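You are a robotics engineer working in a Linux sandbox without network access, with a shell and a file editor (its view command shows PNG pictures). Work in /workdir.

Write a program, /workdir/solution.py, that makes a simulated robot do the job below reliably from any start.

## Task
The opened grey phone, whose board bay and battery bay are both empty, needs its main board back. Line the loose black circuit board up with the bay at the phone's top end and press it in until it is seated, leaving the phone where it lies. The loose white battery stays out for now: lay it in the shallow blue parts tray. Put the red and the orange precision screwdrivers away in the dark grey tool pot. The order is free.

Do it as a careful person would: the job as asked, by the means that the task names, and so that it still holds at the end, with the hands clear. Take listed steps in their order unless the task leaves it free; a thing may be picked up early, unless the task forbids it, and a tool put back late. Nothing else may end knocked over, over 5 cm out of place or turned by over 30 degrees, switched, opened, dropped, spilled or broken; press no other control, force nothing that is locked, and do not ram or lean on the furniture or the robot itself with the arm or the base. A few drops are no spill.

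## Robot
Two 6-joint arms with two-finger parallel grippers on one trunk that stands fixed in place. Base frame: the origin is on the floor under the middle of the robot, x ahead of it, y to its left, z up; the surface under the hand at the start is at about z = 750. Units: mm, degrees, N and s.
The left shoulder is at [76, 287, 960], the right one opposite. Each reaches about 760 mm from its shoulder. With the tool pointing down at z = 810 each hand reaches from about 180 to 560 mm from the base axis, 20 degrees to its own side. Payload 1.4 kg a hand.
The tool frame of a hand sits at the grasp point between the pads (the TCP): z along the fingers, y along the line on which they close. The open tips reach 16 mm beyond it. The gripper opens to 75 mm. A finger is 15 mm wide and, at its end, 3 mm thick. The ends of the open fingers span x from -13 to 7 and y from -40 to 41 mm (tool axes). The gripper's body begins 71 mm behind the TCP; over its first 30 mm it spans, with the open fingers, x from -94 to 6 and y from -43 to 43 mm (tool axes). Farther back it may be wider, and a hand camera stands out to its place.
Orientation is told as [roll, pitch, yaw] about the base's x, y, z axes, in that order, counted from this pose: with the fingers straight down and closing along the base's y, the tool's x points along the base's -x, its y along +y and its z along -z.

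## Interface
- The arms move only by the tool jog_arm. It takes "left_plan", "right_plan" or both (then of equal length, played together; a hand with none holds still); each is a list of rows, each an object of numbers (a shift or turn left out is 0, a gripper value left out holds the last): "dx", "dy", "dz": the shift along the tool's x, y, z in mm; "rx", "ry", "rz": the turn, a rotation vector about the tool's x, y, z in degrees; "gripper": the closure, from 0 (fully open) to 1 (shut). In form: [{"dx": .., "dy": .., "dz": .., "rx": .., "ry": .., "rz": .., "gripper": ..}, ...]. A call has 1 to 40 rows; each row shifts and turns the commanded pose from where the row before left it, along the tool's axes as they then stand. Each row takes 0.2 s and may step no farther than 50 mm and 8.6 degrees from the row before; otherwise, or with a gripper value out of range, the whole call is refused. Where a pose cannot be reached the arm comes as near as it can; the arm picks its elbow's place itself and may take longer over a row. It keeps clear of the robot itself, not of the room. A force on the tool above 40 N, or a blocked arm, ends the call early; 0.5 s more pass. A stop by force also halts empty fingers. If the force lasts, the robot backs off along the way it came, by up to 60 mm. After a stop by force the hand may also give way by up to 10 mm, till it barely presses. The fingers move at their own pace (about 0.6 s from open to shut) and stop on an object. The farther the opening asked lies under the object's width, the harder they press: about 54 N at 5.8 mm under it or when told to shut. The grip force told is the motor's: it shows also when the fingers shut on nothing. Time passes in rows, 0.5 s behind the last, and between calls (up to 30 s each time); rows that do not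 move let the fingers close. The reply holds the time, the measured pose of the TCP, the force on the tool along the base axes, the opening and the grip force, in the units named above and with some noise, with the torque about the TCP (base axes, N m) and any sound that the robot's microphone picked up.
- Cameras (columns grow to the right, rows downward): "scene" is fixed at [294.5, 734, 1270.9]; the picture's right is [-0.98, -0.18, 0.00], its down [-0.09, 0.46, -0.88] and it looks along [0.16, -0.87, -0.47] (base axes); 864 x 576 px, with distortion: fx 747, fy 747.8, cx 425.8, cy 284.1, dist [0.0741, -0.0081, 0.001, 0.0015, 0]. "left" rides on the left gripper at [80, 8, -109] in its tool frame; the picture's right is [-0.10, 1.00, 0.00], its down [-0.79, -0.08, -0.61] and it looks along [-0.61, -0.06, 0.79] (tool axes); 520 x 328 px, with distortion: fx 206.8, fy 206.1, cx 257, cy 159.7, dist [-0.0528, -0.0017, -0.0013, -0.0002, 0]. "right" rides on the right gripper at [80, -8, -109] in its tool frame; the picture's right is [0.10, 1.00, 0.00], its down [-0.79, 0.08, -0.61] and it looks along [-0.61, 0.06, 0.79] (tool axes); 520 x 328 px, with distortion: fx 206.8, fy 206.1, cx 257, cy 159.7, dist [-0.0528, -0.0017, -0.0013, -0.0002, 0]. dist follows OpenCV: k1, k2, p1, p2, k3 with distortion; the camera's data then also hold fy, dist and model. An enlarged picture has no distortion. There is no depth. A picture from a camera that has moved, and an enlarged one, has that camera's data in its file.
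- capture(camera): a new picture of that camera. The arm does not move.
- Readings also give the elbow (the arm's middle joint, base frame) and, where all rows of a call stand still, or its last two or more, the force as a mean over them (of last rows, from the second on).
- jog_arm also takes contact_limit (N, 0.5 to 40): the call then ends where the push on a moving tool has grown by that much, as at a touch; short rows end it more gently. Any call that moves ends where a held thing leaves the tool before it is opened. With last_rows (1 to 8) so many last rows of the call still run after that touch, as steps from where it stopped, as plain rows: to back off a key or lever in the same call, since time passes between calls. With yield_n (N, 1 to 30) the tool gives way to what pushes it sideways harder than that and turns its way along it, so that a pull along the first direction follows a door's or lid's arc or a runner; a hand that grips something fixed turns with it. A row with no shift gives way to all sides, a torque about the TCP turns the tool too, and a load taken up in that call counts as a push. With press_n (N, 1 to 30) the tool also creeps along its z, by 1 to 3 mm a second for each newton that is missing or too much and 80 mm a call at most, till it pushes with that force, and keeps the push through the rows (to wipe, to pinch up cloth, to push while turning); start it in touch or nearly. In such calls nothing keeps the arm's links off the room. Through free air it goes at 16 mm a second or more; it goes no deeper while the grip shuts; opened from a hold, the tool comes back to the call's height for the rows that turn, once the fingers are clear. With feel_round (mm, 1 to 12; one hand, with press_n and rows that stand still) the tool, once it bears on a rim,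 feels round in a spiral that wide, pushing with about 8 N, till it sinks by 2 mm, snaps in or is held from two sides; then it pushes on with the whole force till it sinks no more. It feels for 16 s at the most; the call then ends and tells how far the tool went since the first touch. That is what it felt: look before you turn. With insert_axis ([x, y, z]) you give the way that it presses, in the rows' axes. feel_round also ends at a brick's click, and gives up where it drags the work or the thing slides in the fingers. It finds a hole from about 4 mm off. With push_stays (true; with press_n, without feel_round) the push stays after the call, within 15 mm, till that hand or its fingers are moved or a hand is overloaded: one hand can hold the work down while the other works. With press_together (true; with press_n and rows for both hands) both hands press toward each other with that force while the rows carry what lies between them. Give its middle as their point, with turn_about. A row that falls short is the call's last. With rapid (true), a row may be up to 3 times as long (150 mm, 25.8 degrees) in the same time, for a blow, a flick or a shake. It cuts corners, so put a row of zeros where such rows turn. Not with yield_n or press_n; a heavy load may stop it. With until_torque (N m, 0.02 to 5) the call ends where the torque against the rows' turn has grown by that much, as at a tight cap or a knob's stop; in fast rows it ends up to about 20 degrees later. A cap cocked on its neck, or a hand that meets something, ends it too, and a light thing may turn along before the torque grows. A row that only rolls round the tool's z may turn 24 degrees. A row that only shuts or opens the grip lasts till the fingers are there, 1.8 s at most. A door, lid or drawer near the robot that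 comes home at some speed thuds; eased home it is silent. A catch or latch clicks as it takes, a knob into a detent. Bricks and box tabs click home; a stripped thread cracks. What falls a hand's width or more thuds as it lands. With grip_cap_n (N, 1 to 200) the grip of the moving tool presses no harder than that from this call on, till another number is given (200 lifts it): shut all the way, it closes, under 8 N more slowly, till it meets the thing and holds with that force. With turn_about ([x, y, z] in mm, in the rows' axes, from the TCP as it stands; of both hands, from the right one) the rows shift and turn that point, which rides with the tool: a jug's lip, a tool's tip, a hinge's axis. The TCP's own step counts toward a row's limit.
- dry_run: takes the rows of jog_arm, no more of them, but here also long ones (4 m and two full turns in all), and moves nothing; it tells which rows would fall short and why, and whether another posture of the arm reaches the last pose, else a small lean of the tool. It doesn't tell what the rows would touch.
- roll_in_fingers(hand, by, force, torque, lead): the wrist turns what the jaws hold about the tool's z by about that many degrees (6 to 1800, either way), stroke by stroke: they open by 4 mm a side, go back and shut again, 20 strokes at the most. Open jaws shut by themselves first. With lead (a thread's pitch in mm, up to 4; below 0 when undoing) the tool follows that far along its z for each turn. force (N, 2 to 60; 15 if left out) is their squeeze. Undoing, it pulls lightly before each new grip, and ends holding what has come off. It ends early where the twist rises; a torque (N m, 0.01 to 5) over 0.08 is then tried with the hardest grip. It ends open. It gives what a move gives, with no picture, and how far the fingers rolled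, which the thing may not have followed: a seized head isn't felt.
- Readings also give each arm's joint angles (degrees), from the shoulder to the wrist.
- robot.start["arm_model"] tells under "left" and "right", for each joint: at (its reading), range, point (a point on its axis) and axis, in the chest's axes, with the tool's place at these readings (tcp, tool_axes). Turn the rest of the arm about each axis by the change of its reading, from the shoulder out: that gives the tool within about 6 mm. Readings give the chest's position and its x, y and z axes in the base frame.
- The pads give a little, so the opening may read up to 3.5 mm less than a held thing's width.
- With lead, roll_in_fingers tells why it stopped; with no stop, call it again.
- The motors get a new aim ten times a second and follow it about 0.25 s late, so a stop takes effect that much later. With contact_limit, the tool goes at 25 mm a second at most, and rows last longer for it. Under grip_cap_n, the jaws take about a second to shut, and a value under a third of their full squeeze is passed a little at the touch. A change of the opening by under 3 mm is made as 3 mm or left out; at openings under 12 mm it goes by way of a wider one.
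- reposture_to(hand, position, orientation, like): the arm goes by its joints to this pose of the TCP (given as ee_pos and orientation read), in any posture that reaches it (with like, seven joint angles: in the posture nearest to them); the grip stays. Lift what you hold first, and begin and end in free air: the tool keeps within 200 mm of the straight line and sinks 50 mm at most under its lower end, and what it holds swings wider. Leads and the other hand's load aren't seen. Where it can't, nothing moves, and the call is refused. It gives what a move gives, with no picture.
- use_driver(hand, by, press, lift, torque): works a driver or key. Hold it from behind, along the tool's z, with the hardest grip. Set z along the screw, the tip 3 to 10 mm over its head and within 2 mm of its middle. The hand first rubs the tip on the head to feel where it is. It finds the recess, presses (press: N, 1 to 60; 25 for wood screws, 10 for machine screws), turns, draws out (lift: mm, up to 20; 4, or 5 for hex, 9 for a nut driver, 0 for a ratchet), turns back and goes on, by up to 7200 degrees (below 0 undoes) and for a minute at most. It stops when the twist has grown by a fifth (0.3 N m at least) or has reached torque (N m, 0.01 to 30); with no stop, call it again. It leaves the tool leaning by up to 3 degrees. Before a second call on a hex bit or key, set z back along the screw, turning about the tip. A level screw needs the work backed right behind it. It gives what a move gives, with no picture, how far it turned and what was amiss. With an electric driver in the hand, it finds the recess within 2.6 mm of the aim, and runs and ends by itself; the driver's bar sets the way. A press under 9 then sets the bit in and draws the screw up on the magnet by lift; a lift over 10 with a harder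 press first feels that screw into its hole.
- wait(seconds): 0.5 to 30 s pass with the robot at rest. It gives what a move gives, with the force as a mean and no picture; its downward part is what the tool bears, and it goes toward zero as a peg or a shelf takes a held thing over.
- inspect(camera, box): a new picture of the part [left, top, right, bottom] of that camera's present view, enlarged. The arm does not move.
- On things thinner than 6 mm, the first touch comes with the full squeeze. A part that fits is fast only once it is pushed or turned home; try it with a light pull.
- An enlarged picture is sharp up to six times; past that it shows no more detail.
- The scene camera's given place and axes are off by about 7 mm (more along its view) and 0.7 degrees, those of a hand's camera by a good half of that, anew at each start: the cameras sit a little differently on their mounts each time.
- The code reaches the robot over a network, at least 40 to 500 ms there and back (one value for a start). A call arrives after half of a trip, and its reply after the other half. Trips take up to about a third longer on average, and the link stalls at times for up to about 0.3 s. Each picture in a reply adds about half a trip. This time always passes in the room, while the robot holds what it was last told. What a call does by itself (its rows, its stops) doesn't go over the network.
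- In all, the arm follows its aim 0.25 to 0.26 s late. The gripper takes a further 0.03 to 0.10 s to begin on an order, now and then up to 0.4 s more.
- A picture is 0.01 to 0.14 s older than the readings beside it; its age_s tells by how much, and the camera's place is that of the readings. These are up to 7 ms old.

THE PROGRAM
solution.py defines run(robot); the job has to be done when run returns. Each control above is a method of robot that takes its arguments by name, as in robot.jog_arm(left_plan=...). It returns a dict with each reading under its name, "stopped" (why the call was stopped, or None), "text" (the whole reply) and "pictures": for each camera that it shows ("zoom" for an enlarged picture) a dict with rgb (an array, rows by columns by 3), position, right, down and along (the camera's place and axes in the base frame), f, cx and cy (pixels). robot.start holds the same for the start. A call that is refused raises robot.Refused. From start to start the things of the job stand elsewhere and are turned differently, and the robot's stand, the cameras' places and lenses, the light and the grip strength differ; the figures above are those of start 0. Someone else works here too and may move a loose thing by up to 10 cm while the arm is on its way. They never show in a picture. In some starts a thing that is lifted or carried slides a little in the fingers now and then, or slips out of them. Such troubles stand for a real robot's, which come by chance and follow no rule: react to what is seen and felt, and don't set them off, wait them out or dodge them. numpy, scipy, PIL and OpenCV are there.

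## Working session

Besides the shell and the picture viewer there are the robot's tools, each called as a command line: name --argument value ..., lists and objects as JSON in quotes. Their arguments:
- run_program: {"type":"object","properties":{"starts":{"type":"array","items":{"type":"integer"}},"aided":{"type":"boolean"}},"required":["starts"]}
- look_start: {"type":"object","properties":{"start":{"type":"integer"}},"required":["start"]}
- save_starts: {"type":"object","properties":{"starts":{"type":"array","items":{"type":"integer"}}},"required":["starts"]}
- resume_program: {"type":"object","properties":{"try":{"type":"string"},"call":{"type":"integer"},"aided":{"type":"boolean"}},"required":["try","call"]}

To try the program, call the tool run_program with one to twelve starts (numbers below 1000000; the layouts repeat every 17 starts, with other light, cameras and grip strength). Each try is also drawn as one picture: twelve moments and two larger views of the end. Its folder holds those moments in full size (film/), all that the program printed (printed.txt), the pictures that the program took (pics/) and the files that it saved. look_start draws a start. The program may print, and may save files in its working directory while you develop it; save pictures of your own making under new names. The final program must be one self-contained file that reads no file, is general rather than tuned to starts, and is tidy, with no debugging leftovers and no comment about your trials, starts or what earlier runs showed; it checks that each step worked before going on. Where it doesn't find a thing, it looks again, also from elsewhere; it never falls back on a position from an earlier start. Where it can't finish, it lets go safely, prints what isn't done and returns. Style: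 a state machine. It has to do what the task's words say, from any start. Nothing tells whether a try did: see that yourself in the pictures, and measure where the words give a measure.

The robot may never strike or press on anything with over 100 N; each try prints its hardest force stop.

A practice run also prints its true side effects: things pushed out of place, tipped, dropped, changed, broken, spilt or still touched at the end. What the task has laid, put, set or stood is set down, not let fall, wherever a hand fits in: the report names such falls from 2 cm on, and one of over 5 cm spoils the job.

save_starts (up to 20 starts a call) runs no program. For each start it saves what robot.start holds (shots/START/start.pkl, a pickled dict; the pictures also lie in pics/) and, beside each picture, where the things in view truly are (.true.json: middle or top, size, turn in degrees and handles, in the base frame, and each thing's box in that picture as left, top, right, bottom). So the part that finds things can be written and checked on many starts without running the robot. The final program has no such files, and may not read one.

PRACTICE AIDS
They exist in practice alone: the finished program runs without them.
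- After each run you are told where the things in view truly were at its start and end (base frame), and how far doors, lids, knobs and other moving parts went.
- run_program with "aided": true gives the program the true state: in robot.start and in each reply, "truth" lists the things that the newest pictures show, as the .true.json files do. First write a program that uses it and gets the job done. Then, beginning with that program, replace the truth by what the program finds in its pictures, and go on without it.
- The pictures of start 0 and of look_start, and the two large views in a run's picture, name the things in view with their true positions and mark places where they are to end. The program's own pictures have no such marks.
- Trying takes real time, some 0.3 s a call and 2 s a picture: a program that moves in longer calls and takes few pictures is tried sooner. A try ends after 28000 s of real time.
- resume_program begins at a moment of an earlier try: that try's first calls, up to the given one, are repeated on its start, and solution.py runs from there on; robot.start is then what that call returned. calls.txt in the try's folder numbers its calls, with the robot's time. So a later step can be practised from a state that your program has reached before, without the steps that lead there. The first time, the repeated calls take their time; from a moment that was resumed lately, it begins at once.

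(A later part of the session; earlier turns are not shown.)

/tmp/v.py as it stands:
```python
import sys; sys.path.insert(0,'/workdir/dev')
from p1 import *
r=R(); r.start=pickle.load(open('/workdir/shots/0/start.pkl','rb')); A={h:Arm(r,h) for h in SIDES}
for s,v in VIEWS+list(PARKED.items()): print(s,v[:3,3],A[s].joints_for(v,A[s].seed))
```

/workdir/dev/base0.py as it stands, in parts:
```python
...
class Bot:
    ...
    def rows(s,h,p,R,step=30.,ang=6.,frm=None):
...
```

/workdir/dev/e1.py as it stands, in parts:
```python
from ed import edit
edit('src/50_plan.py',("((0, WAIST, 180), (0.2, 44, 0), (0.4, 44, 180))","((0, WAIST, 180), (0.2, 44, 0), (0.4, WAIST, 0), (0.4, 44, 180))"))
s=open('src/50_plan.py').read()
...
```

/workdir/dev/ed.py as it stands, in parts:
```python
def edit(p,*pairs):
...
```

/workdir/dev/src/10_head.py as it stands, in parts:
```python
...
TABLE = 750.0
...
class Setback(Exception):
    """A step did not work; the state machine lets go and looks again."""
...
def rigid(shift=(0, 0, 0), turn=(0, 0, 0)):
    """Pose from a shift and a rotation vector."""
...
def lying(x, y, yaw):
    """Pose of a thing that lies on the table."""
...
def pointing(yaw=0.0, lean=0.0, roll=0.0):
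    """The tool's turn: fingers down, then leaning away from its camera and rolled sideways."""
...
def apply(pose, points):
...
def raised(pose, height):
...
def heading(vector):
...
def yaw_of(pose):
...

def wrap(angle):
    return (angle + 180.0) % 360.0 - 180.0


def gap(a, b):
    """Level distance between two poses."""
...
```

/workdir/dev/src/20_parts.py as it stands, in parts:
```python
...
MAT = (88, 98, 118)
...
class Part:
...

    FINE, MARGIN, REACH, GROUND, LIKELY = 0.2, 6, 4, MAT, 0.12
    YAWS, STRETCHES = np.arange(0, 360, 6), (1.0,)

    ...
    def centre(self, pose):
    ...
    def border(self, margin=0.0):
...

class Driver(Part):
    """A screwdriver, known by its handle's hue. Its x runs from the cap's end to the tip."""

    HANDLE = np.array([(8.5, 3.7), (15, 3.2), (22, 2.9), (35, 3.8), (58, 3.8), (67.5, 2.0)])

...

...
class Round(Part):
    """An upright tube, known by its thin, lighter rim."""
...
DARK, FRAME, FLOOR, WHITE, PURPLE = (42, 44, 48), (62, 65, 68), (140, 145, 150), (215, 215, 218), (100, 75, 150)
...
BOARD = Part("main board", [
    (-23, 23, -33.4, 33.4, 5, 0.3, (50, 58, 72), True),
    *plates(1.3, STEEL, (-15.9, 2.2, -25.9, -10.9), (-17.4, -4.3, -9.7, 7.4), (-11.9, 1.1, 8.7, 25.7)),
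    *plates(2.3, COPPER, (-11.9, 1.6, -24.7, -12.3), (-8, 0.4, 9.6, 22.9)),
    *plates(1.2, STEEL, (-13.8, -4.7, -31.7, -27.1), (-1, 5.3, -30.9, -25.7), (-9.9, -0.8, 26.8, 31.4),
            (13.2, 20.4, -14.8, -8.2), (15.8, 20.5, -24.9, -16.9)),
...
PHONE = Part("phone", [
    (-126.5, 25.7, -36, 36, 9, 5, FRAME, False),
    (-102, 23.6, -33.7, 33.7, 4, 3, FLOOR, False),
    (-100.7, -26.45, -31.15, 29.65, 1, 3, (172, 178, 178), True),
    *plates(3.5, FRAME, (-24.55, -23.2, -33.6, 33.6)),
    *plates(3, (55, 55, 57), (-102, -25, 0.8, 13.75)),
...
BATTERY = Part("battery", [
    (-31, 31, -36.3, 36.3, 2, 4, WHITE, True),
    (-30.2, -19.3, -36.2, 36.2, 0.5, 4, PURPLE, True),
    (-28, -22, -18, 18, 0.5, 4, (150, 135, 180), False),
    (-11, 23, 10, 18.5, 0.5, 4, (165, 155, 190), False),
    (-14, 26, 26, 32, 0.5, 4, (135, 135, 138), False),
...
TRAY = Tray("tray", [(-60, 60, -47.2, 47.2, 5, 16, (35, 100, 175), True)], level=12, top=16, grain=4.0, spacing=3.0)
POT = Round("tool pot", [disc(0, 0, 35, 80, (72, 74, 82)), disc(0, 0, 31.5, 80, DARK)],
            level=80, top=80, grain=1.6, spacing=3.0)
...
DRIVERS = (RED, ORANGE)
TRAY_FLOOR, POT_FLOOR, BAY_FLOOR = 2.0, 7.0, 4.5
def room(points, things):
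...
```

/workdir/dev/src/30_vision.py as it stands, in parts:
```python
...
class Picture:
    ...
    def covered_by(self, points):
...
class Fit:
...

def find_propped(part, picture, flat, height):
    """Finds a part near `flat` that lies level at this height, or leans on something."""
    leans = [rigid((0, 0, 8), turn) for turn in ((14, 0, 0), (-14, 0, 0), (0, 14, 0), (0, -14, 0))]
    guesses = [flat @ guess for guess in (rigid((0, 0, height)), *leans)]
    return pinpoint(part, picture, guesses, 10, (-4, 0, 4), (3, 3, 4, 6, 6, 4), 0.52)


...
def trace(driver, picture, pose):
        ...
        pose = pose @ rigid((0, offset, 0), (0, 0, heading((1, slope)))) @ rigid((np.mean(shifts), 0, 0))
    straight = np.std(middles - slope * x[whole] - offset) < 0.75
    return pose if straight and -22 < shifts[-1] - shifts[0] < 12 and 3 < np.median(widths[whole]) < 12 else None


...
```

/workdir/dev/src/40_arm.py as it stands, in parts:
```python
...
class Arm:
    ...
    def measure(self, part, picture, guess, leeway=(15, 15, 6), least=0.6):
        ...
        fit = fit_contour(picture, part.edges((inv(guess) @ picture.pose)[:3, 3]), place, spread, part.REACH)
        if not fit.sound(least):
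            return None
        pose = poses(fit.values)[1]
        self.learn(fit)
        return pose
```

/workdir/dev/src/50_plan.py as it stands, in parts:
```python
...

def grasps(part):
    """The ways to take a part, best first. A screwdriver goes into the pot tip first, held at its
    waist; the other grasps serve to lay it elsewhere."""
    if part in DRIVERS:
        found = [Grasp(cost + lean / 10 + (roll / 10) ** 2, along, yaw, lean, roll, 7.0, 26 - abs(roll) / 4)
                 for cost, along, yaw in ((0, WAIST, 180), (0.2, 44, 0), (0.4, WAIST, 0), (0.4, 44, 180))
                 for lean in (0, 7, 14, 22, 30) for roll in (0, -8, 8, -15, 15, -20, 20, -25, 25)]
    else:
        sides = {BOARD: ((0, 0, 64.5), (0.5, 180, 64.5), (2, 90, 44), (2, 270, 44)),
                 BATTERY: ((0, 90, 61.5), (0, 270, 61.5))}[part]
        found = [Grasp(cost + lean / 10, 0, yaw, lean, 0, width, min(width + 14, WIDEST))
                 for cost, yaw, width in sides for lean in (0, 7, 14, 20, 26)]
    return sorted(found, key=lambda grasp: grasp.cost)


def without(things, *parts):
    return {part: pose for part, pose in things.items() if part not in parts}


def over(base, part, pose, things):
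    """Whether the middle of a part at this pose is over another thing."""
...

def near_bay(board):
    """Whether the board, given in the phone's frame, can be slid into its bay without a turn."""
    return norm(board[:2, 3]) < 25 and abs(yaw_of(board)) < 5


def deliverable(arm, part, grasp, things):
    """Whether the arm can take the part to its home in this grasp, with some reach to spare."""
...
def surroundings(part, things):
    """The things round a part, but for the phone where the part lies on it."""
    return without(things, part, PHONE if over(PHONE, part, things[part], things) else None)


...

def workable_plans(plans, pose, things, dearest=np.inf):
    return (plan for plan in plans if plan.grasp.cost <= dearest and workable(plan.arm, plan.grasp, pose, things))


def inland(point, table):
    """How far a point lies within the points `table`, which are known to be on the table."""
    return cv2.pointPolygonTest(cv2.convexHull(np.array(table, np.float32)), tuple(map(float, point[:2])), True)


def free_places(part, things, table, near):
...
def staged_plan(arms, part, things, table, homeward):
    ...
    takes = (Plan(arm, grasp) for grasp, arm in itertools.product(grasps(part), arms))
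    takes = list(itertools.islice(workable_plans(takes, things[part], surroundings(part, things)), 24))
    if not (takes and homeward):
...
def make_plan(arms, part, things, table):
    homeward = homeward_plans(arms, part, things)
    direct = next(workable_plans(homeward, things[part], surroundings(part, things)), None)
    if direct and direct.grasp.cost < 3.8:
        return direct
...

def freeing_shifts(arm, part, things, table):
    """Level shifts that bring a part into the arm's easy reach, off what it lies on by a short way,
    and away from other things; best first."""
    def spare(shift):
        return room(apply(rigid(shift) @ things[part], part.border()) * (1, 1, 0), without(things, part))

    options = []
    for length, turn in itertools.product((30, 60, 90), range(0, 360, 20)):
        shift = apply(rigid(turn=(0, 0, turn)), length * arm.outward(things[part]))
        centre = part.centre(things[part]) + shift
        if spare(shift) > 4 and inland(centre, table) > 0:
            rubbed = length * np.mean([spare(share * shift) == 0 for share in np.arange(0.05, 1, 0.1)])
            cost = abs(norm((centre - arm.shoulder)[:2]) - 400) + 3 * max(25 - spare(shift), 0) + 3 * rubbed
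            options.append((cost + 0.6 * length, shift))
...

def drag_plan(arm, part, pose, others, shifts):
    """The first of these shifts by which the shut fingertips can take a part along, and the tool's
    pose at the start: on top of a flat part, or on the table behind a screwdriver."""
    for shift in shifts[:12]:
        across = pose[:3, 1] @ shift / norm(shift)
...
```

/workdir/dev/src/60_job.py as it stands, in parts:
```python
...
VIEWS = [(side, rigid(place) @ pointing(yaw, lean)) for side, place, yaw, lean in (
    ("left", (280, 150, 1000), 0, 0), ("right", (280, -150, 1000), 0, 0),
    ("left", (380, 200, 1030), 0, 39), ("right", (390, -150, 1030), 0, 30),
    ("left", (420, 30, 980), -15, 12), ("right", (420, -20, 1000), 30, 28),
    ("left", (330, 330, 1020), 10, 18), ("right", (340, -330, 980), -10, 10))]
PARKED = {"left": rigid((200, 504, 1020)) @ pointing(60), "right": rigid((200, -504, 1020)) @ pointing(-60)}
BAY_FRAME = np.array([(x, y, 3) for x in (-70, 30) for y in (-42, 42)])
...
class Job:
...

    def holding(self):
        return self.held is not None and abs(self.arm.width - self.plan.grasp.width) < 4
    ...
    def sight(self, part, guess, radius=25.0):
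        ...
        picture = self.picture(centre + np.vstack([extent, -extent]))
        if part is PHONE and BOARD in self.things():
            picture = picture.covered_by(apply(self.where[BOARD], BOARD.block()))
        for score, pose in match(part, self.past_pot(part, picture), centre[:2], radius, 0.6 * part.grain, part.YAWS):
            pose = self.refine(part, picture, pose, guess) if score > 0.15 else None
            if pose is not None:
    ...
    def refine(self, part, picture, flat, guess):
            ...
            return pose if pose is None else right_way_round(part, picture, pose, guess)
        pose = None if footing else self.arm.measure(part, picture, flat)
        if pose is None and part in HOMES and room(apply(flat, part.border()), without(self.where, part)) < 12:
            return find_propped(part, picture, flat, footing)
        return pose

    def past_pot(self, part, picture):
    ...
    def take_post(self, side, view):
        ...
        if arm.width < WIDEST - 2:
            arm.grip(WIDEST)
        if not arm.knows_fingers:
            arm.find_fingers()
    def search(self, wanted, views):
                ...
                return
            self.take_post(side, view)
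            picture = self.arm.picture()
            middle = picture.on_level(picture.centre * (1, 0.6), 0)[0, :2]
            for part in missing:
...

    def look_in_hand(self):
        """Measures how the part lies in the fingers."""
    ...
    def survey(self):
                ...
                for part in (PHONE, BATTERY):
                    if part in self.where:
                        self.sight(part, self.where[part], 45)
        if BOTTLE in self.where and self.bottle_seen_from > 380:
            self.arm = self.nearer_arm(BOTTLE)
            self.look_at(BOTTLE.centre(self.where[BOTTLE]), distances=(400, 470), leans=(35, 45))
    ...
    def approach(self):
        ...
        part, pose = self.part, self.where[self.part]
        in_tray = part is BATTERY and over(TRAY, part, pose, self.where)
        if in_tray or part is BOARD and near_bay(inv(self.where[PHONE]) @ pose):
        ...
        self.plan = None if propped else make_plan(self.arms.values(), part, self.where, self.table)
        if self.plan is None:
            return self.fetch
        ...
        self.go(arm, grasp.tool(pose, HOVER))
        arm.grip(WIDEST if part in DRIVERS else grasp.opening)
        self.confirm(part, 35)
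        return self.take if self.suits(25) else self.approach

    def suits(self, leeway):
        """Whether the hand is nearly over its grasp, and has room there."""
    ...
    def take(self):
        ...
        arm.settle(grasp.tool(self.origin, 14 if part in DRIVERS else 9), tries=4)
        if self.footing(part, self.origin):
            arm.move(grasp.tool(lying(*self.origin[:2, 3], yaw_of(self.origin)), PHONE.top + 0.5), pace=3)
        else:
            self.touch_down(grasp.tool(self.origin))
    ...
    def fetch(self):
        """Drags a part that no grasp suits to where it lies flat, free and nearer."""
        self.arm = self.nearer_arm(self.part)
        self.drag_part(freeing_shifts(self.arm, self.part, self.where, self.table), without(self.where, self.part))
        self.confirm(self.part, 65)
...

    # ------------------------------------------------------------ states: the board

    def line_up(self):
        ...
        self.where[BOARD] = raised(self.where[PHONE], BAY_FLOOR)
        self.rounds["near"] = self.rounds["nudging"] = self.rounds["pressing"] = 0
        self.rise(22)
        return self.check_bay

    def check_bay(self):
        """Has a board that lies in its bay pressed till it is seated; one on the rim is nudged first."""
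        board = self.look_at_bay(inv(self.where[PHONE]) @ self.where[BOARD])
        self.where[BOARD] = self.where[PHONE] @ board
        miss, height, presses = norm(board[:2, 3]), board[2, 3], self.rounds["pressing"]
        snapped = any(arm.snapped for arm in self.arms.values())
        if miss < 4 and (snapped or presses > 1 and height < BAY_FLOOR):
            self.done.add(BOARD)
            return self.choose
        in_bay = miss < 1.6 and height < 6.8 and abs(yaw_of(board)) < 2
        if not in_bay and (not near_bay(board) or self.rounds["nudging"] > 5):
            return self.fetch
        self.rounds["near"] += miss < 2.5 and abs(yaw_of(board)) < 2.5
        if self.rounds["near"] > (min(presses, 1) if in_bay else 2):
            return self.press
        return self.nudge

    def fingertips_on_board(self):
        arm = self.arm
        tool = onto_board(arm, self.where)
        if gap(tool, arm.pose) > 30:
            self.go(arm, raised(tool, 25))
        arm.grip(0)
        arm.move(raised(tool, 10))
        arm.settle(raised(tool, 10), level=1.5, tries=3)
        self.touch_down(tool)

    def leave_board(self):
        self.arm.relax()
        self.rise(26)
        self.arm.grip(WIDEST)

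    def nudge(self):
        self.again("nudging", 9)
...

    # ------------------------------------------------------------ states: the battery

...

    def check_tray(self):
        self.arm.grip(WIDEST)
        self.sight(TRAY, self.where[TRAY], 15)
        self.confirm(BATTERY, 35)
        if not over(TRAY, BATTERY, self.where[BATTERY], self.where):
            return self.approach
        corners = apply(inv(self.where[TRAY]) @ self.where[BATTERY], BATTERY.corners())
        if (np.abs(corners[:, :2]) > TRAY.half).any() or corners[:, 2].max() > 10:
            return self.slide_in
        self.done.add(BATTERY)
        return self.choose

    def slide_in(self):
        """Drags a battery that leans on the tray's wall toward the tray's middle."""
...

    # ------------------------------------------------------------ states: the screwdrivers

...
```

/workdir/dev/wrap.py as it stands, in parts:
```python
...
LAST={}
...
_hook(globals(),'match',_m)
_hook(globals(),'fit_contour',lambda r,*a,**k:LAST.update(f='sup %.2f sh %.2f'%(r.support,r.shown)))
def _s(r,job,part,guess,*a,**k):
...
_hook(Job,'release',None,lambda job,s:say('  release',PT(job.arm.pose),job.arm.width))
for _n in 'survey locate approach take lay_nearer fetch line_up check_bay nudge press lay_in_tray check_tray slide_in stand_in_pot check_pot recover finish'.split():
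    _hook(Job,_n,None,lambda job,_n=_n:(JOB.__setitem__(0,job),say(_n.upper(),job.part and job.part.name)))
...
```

View /workdir/view/a.png

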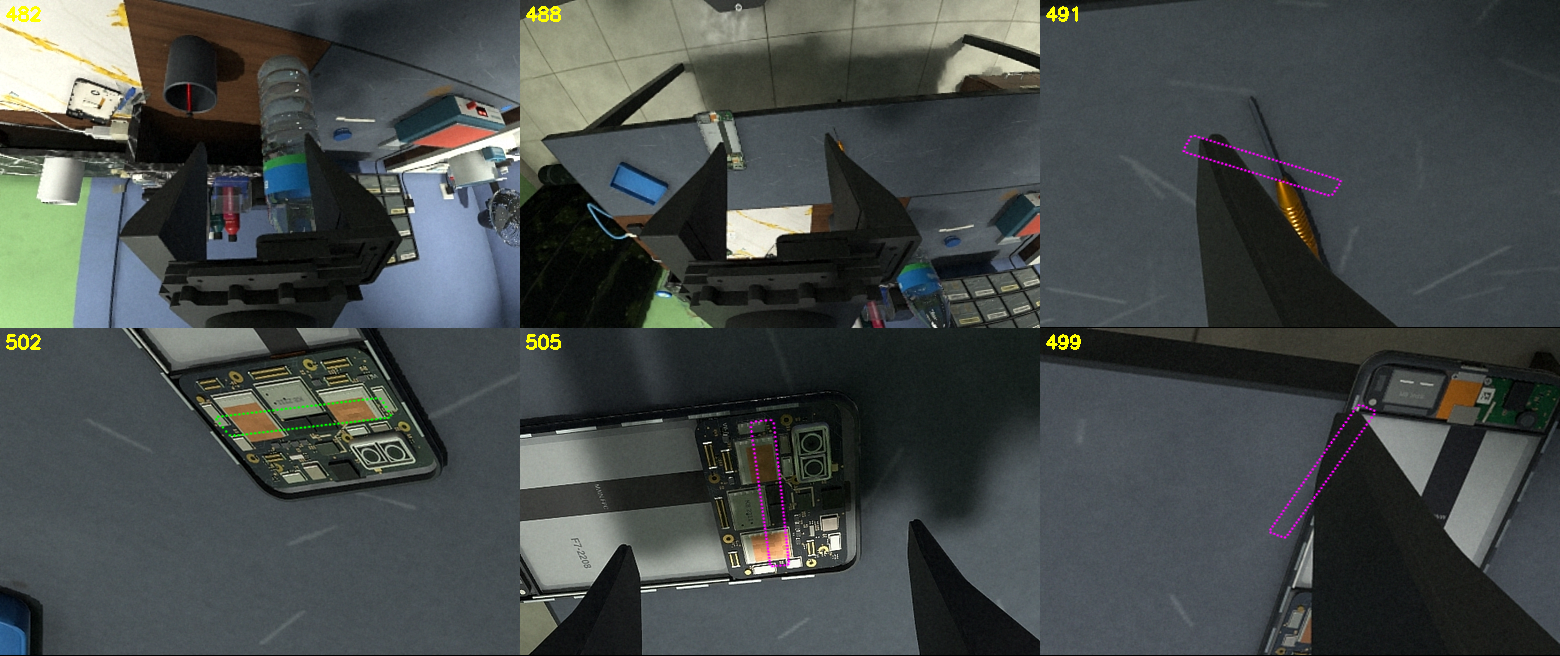

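```bash
cd /workdir/dev; grep -B6 "can't be reached" ../runs/020_start47/dev.txt ../runs/020_start62/dev.txt | grep "batt\|plan" | cut -c22-190; grep -h "sight.*battery" ../runs/020_start{47,62}/dev.txt | head -30 | cut -c1-150 | sed -n '1,3p;6,9p'; cat > /tmp/e.py <<'E'
import sys; sys.path.insert(0,'/workdir/dev')
from ed import edit
edit('src/10_head.py',
('''def wrap(angle):
    return (angle + 180.0) % 360.0 - 180.0
''','''def tilt_of(pose):
    return heading((pose[2, 2], norm(pose[:2, 2])))


def propped(pose):
    """Whether a thing at this pose lies on something else than the table."""
    return abs(pose[2, 3] - TABLE) + tilt_of(pose) > 0.1
'''))
edit('src/20_parts.py',
('''class Driver(Part):''','''class Wall(Part):
    """The space of a tray's wall alone."""

    def distance(self, pose, points):
        inside = (self.half - 5 - np.abs(apply(inv(pose), points)[:, :2])).min(1)
        return np.maximum(super().distance(pose, points), inside)


class Driver(Part):'''),
('''    FINE, MARGIN, REACH, GROUND, LIKELY = 0.2, 6, 4, MAT, 0.12
''','''    FINE, MARGIN, REACH, GROUND = 0.2, 6, 4, MAT
    LIKELY, SURE = 0.12, 0.15
'''),
('''    HANDLE = np.array([(8.5''','''    SURE = 0.45
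    HANDLE = np.array([(8.5'''),
('''POT = Round("tool pot"''','''TRAY_WALL = Wall("tray's wall", [(-60, 60, -47.2, 47.2, 5, 16, DARK, True)], level=12, top=16, grain=4.0)
POT = Round("tool pot"'''))
edit('src/30_vision.py',
('''def find_propped(part, picture, flat, height):
    """Finds a part near `flat` that lies level at this height, or leans on something."""
    leans = [rigid((0, 0, 8), turn) for turn in ((14, 0, 0), (-14, 0, 0), (0, 14, 0), (0, -14, 0))]
    guesses = [flat @ guess for guess in (rigid((0, 0, height)), *leans)]
    return pinpoint(part, picture, guesses, 10, (-4, 0, 4), (3, 3, 4, 6, 6, 4), 0.52)
''','''def find_propped(part, picture, flat):
    """Finds a part that seems to lie at `flat`, but may lie higher or lean on something."""
    ray, spread = part.centre(flat) - picture.pose[:3, 3], (3, 3, 4, 6, 6, 4)
    props = ((2, 0, 0), (8, 0, 0), (16, 0, 0), (9, 14, 0), (9, -14, 0), (9, 0, 14), (9, 0, -14))
    guesses = [rigid(ray * height / ray[2]) @ flat @ rigid(turn=(*tilt, 0)) for height, *tilt in props]
    pose = pinpoint(part, picture, guesses, 8, (-4, 0, 4), spread, 0.5)
    return pose if pose is None else pinpoint(part, picture, [pose], 4, (0,), spread, 0.5)
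'''),
('''    straight = np.std(middles - slope * x[whole] - offset) < 0.75
    return pose if straight and -22 < shifts[-1] - shifts[0] < 12 and 3 < np.median(widths[whole]) < 12 else None
''','''    straight = np.std(middles - slope * x[whole] - offset) < 0.75 and 3 < np.median(widths[whole]) < 12
    unbroken = np.mean(((widths >= 2) | ~shown[:, np.abs(y) < 3].all(1))[rows[0]:rows[-1]]) > 0.75
    return pose if straight and unbroken and -22 < shifts[-1] - shifts[0] < 12 else None
'''))
edit('src/40_arm.py',
('''        if not fit.sound(least):
            return None
        pose = poses(fit.values)[1]
''','''        surprise = fit.values[:16] @ np.linalg.solve(self.covariance, fit.values[:16])
        if not fit.sound(least) or surprise > 50:
            return None
        pose = poses(fit.values)[1]
'''))
s=open('/workdir/dev/src/50_plan.py').read()
a=s.index('def grasps(part):'); b=s.index('def without(')
edit('src/50_plan.py',
(s[a:b],'''def grasps(part):
    """The ways to take a part, best first. A screwdriver goes into the pot tip first, held at its
    waist; the other grasps serve to lay it elsewhere. The board is taken by its edges, or else by
    its camera block."""
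    if part in DRIVERS:
        found = [Grasp(cost + lean / 10 + (roll / 10) ** 2, along, yaw, lean, roll, 7.0, 26 - abs(roll) / 4)
                 for cost, along, yaw in ((0, WAIST, 180), (0.2, 44, 0), (0.4, WAIST, 0), (0.4, 44, 180))
                 for lean in (0, 7, 14, 22, 30) for roll in (0, -8, 8, -15, 15, -20, 20, -25, 25)]
    else:
        edges = {BOARD: ((0, 0, 64.5), (0.5, 180, 64.5), (2, 90, 44), (2, 270, 44)),
                 BATTERY: ((0, 90, 61.5), (0, 270, 61.5))}[part]
        block = ((2.7, 0, 18), (2.7, 180, 18), (4.2, 90, 9.5), (4.2, 270, 9.5)) * (part is BOARD)
        found = [Grasp(cost, 0, yaw, 0, 0, width, min(width + 14, WIDEST)) for cost, yaw, width in edges]
        found += [Grasp(cost, 12.45, yaw, 0, 0, width, width + 10, 17.55, 2.0) for cost, yaw, width in block]
        found = [replace(grasp, cost=grasp.cost + lean / 10, lean=lean)
                 for grasp in found for lean in (0, 7, 14, 20, 26)]
    return sorted(found, key=lambda grasp: grasp.cost)


'''),
('''def near_bay(board):
    """Whether the board, given in the phone's frame, can be slid into its bay without a turn."""
    return norm(board[:2, 3]) < 25 and abs(yaw_of(board)) < 5


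''',''),
('''    """The things round a part, but for the phone where the part lies on it."""
    return without(things, part, PHONE if over(PHONE, part, things[part], things) else None)
''','''    """The things round a part. For one that may lie on the phone or in the tray, the phone is left
    out and the tray is hollow."""
    if not propped(things[part]):
        return without(things, part)
    return {TRAY_WALL if other is TRAY else other: pose for other, pose in without(things, part, PHONE).items()}
'''),
('''def workable_plans(plans, pose, things, dearest=np.inf):
    return (plan for plan in plans if plan.grasp.cost <= dearest and workable(plan.arm, plan.grasp, pose, things))
''','''def workable_plans(plans, pose, things, dearest=np.inf):
    return (plan for plan in plans if plan.grasp.cost <= dearest and workable(plan.arm, plan.grasp, pose, things))


def taking_plans(plans, part, things):
    """The plans that suit the part where it lies. The edges of a propped board give no sure hold."""
    plans = [plan for plan in plans if plan.grasp.up or not (part is BOARD and propped(things[part]))]
    return workable_plans(plans, things[part], surroundings(part, things))
'''),
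('''itertools.islice(workable_plans(takes, things[part], surroundings(part, things)), 24)''','''itertools.islice(taking_plans(takes, part, things), 24)'''),
('''    direct = next(workable_plans(homeward, things[part], surroundings(part, things)), None)
    if direct and direct.grasp.cost < 3.8:''','''    direct = next(taking_plans(homeward, part, things), None)
    if direct and (direct.grasp.cost < 3.8 or part not in DRIVERS):'''),
(s[s.index('def freeing_shifts('):s.index('def drag_plan(')],'''def freeing_shifts(arm, part, things, table):
    """Level shifts that bring a part into the arm's easy reach and away from other things, best first."""
    options = []
    for length, turn in itertools.product((30, 60), range(0, 360, 20)):
        shift = apply(rigid(turn=(0, 0, turn)), length * arm.outward(things[part]))
        pose = rigid(shift) @ things[part]
        spare = room(apply(pose, part.border()) * (1, 1, 0), without(things, part))
        if spare > 4 and inland(part.centre(pose), table) > 0:
            options.append((abs(norm((part.centre(pose) - arm.shoulder)[:2]) - 400) + 3 * max(25 - spare, 0), shift))
    return [shift for _, shift in sorted(options, key=lambda option: option[0])]


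'''),
('''def drag_plan(arm, part, pose, others, shifts):
    """The first of these shifts by which the shut fingertips can take a part along, and the tool's
    pose at the start: on top of a flat part, or on the table behind a screwdriver."""
    for shift in shifts[:12]:''','''def drag_plan(arm, part, things, table):
    """A freeing shift by which the shut fingertips can take a part along, and the tool's pose at
    the start: on top of a flat part, or on the table behind a screwdriver."""
    pose, others = things[part], without(things, part)
    for shift in freeing_shifts(arm, part, things, table)[:12]:'''))
s=open('/workdir/dev/src/60_job.py').read()
def cut(a,b): return s[s.index(a):s.index(b)]
edit('src/60_job.py',
('''@ pointing(60), "right": rigid((200, -504, 1020)) @ pointing(-60)}''','''@ pointing(60, 12), "right": rigid((210, -520, 1010)) @ pointing(-60, 12)}'''),
('''rigid((200, 504, 1020))''','''rigid((210, 520, 1010))'''),
('''("left", (280, 150, 1000), 0, 0), ("right", (280, -150, 1000), 0, 0),''','''("left", (290, 150, 1000), 0, 5), ("right", (290, -150, 1000), 0, 5),'''),
('''("left", (420, 30, 980), -15, 12)''','''("left", (420, 30, 980), -15, 17)'''),
('''        if part is PHONE and BOARD in self.things():
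            picture = picture.covered_by(apply(self.where[BOARD], BOARD.block()))
''','''        for guest in (BOARD, BATTERY):
            if part in (PHONE, TRAY) and guest in self.things():
                picture = picture.covered_by(apply(self.where[guest], guest.block()))
'''),
('''if score > 0.15 else None''','''if score > part.SURE else None'''),
('''        pose = None if footing else self.arm.measure(part, picture, flat)
        if pose is None and part in HOMES and room(apply(flat, part.border()), without(self.where, part)) < 12:
            return find_propped(part, picture, flat, footing)
        return pose
''','''        touched = [other for other, pose in without(self.where, part).items()
                   if part in HOMES and room(apply(flat, part.border()), {other: pose}) < 3]
        pose = find_propped(part, picture, flat) if touched else None
        off_table = pose is not None and (tilt_of(pose) > 4.5 or pose[2, 3] > TABLE + 4.5)
        if footing or off_table and (PHONE in touched or TRAY in touched):
            return pose
        level = self.arm.measure(part, picture, flat)
        return pose if level is None else level
'''),
('''            self.take_post(side, view)
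            picture = self.arm.picture()
''','''            if not self.arms[side].reaches(view):
                continue
            self.take_post(side, view)
            picture = self.arm.picture()
'''),
(cut('        in_tray = part is BATTERY and over(','        if self.plan is None:'),'''        if part not in DRIVERS and gap(pose, self.where[HOMES[part]]) < 25 and not self.rounds["checking"]:
            return self.visit_home
        self.plan = make_plan(self.arms.values(), part, self.where, self.table)
'''),
('''    def suits(self, leeway):''','''    def visit_home(self):
        """Has a part checked that was found at its home."""
        part = self.part
        self.look_over(part, (170, 210, 280))
        self.sight(HOMES[part], self.where[HOMES[part]])
        return self.check_bay if part is BOARD else self.check_tray

    def suits(self, leeway):'''),
('''    def look_in_hand(self):''','''    def look_over(self, part, distances):
        """Confirms a part from above, with the nearer arm."""
        self.arm = self.nearer_arm(part)
        self.look_at(part.centre(self.where[part]), leans=(0, 7, 14, 26, 38), distances=distances)
        self.arm.grip(WIDEST)
        self.confirm(part, 40)

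    def look_in_hand(self):'''),
('''        arm.grip(WIDEST if part in DRIVERS else grasp.opening)
''','''        arm.grip(WIDEST)
'''),
('''        if part in DRIVERS:
            arm.grip(grasp.opening)
        arm.move(grasp.tool(self.where[part], 20))
        self.confirm(part, 15)
''','''        if part in DRIVERS:
            arm.grip(grasp.opening)
        arm.move(grasp.tool(self.where[part], 20))
        self.confirm(part, 15)
        if arm.width > grasp.opening + 4:
            arm.grip(grasp.opening)
'''),
('''        if self.footing(part, self.origin):
            arm.move(grasp.tool(lying(*self.origin[:2, 3], yaw_of(self.origin)), PHONE.top + 0.5), pace=3)
''','''        if propped(self.origin) and part is not BOARD:
            arm.move(grasp.tool(self.origin, 1), pace=3)
            arm.settle(grasp.tool(self.origin, 1), level=2, height=0.8, turn=2, tries=3)
'''),
(cut('        self.arm = self.nearer_arm(self.part)\n        self.drag_part(','    # ------------------------------------------------------------ states: the board'),
'''        part, before = self.part, self.where[self.part]
        arm = self.nearer_arm(part)
        shift, tool = drag_plan(arm, part, self.where, self.table)
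        self.go(arm, raised(tool, 25))
        self.confirm(part, 35)
        moved = part.centre(self.where[part]) - part.centre(before)
        if norm(moved) > 25:
            return self.approach
        tool = rigid(moved) @ tool
        arm.grip(0)
        arm.settle(raised(tool, 12), level=2)
        self.touch_down(tool)
        arm.drag(shift, 2 if part in DRIVERS else 7)
        self.lift_off(HOVER)
        self.where[part] = rigid(shift) @ self.where[part]
        self.confirm(part, 65)
        return self.approach

'''),
('''    def holding(self):''','''    def lift_off(self, height):
        """Takes the fingertips off what they push on, and opens them."""
        self.arm.relax()
        self.rise(height)
        self.arm.grip(WIDEST)

    def holding(self):'''),
('''        self.rounds["near"] = self.rounds["nudging"] = self.rounds["pressing"] = 0
        self.rise(22)
''','''        self.rounds["pressing"] = 0
        self.rise(22)
        arm.grip(WIDEST)
'''),
(cut('    def check_bay(self):','    # ------------------------------------------------------------ states: the battery'),
'''    def check_bay(self):
        """Has a board that lies in its bay pressed till it is seated; one on the rim is taken anew."""
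        self.again("checking", 9)
        board = self.look_at_bay(inv(self.where[PHONE]) @ self.where[BOARD])
        self.where[BOARD] = self.where[PHONE] @ board
        miss, height, presses = norm(board[:2, 3]), board[2, 3], self.rounds["pressing"]
        if any(arm.snapped for arm in self.arms.values()) or presses > 1 and height < BAY_FLOOR:
            if miss > 4:
                raise Setback("the board is not seen in its bay")
            self.done.add(BOARD)
            return self.choose
        in_bay = miss < 2.2 and height < 7.2 and abs(yaw_of(board)) < 2
        return self.press if in_bay and presses < 2 else self.approach

    def press(self):
        """Pushes straight down with the shut fingertips, ever harder, till the board snaps home."""
        self.rounds["pressing"] += 1
        arm = self.arm
        tool = onto_board(arm, self.where)
        if gap(tool, arm.pose) > 30:
            self.go(arm, raised(tool, 25))
        arm.grip(0)
        arm.move(raised(tool, 10))
        arm.settle(raised(tool, 10), level=1.5, tries=3)
        self.touch_down(tool)
        touch = arm.joints
        for push in range(7, HARDEST_PUSH + 1, 3):
            if not (arm.snapped or arm.astray):
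                arm.follow([touch] * 2, (0, 0, -push))
        self.lift_off(26)
        return self.check_bay

'''),
(cut('    def check_tray(self):','    # ------------------------------------------------------------ states: the screwdrivers'),
'''    def check_tray(self):
        """The battery must lie flat within the tray's wall; else it is taken anew."""
        self.again("checking", 9)
        self.arm.grip(WIDEST)
        self.confirm(BATTERY, 35)
        self.sight(TRAY, self.where[TRAY], 15)
        corners = apply(inv(self.where[TRAY]) @ self.where[BATTERY], BATTERY.corners())
        if (np.abs(corners[:, :2]) > TRAY.half).any() or corners[:, 2].max() > 10:
            return self.approach
        self.done.add(BATTERY)
        return self.choose

'''),
('''        if part in self.where:
            self.confirm(part, 40)
        return self.choose
''','''        if part in self.where:
            self.look_over(part, (280, 360))
        return self.choose
'''))
edit('wrap.py',("check_bay nudge press lay_in_tray check_tray slide_in ","check_bay visit_home press lay_in_tray check_tray "),
("lambda r,*a,**k:LAST.update(f='sup %.2f sh %.2f'%(r.support,r.shown))","lambda r,pic,c,pl,cov,*a,**k:LAST.update(f='sup %.2f sh %.2f'%(r.support,r.shown)+(' X%.0f'%(r.values[:16]@np.linalg.solve(cov[:16,:16],r.values[:16])) if len(cov)>16 else ''))"))
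E
python3 /tmp/e.py && grep -n "wrap(" src/*.py; python3 /tmp/v.py; python3 p1.py | cut -d'|' -f1,4
```

```text
ev.txt-125 APPROACH battery
ev.txt-125   plan None
ev.txt-125 FETCH battery
ev.txt:125 PRINT fetch: the battery can't be reached
ev.txt-385   plan None
ev.txt-387   plan None
ev.txt-453 LOCATE battery
ev.txt-453 APPROACH battery
ev.txt-453   plan None
ev.txt-453 FETCH battery
ev.txt:453 PRINT fetch: the battery can't be reached
ev.txt-550   sight r battery OK m 0.50 sup 0.44 sh 1.00 [362.4 -83.0 753.7 | -0.7 1.3 -178.6]err [-4.6  3. ] true [367, -86, 756] y-177 t0
ev.txt-550   plan None
ev.txt-572   plan None
ev.txt-574   plan None
ev.txt-576   plan None
  8   sight l battery NO m 0.36 sup 0.19 sh 0.92 [604.4   4.6 754. ]
  9   sight l battery OK m 0.36 sup 0.74 sh 0.39 [198.4 -93.4 750.0 | 0.0 0.0 1.4]err [-331.6   55.6] true [530, -149, 752] y0 t0
127   sight r battery NO m -1.00 None [198.4 -93.4 754. ]
133   sight l battery NO m 0.40 sup 0.00 sh 0.50 [229.8 336.5 754. ]
138   sight l battery NO m 0.39 sup 0.09 sh 0.52 [233.1 386.  754. ]
139   sight l battery NO m 0.40 sup 0.00 sh 0.41 [230.6 336.  754. ]
140   sight l battery NO m 0.39 sup 0.19 sh 0.86 [605.6  16.  754. ]
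left [ 290.  150. 1000.] [30.05  4.93 94.23 76.51 92.51 29.96]
right [ 290. -150. 1000.] [30.03  4.9  94.25 76.52 92.5  29.94]
left [ 380.  200. 1030.] [ 21.85 -10.12 107.91  45.28 103.55  17.31]
right [ 390. -150. 1030.] [ 27.75   4.14  90.82  57.98 103.46  24.5 ]
left [420.  30. 980.] [37.19 36.43 55.75 72.02 96.34 21.31]
right [ 420.  -20. 1000.] [38.61 25.3  70.64 56.33 94.03  7.62]
left [ 330.  330. 1020.] [ -6.2   -6.45 101.13  67.37  91.18   3.63]
right [ 340. -330.  980.] [ -6.32   2.38 101.26  66.38  90.64   3.63]
left [ 210.  520. 1010.] [-55.84  -2.39  99.23  71.2   90.87   4.08]
right [ 210. -520. 1010.] [-55.85  -2.38  99.21  71.2   90.86   4.06]
0 l a0 y0 l7 r0 | r a0 y90 l0 r0 1.0s
1 l a0 y0 l0 r0 | r a0 y90 l0 r0 2.3s
2 l a0 y0 l20 r0 | r a0 y270 l0 r0 2.8s
3 l a0 y0 l0 r0 | r a0 y90 l0 r0 2.5s
4 l a0 y0 l26 r0 | None 4.3s
5 l a0 y270 l0 r0 | r a0 y90 l0 r0 2.3s
6 l a0 y0 l7 r0 | r a0 y90 l0 r0 2.6s
7 l a0 y0 l7 r0 | r a0 y90 l0 r0 2.5s
8 l a0 y0 l0 r0 | r a0 y90 l0 r0 1.6s
9 r a0 y0 l7 r0 | r a0 y90 l0 r0 1.5s
10 l a0 y0 l20 r0 | None 3.2s
11 l a0 y0 l0 r0 | r a0 y270 l0 r0 3.1s
12 l a0 y0 l0 r0 | r a0 y90 l0 r0 2.2s
13 l a0 y0 l7 r0 | r a0 y90 l0 r0 2.5s
14 l a0 y0 l20 r0 | r a0 y90 l0 r0 0.9s
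15 l a0 y0 l7 r0 | r a0 y90 l0 r0 2.2s
16 l a0 y0 l0 r0 | r a0 y90 l0 r0 2.4s
```

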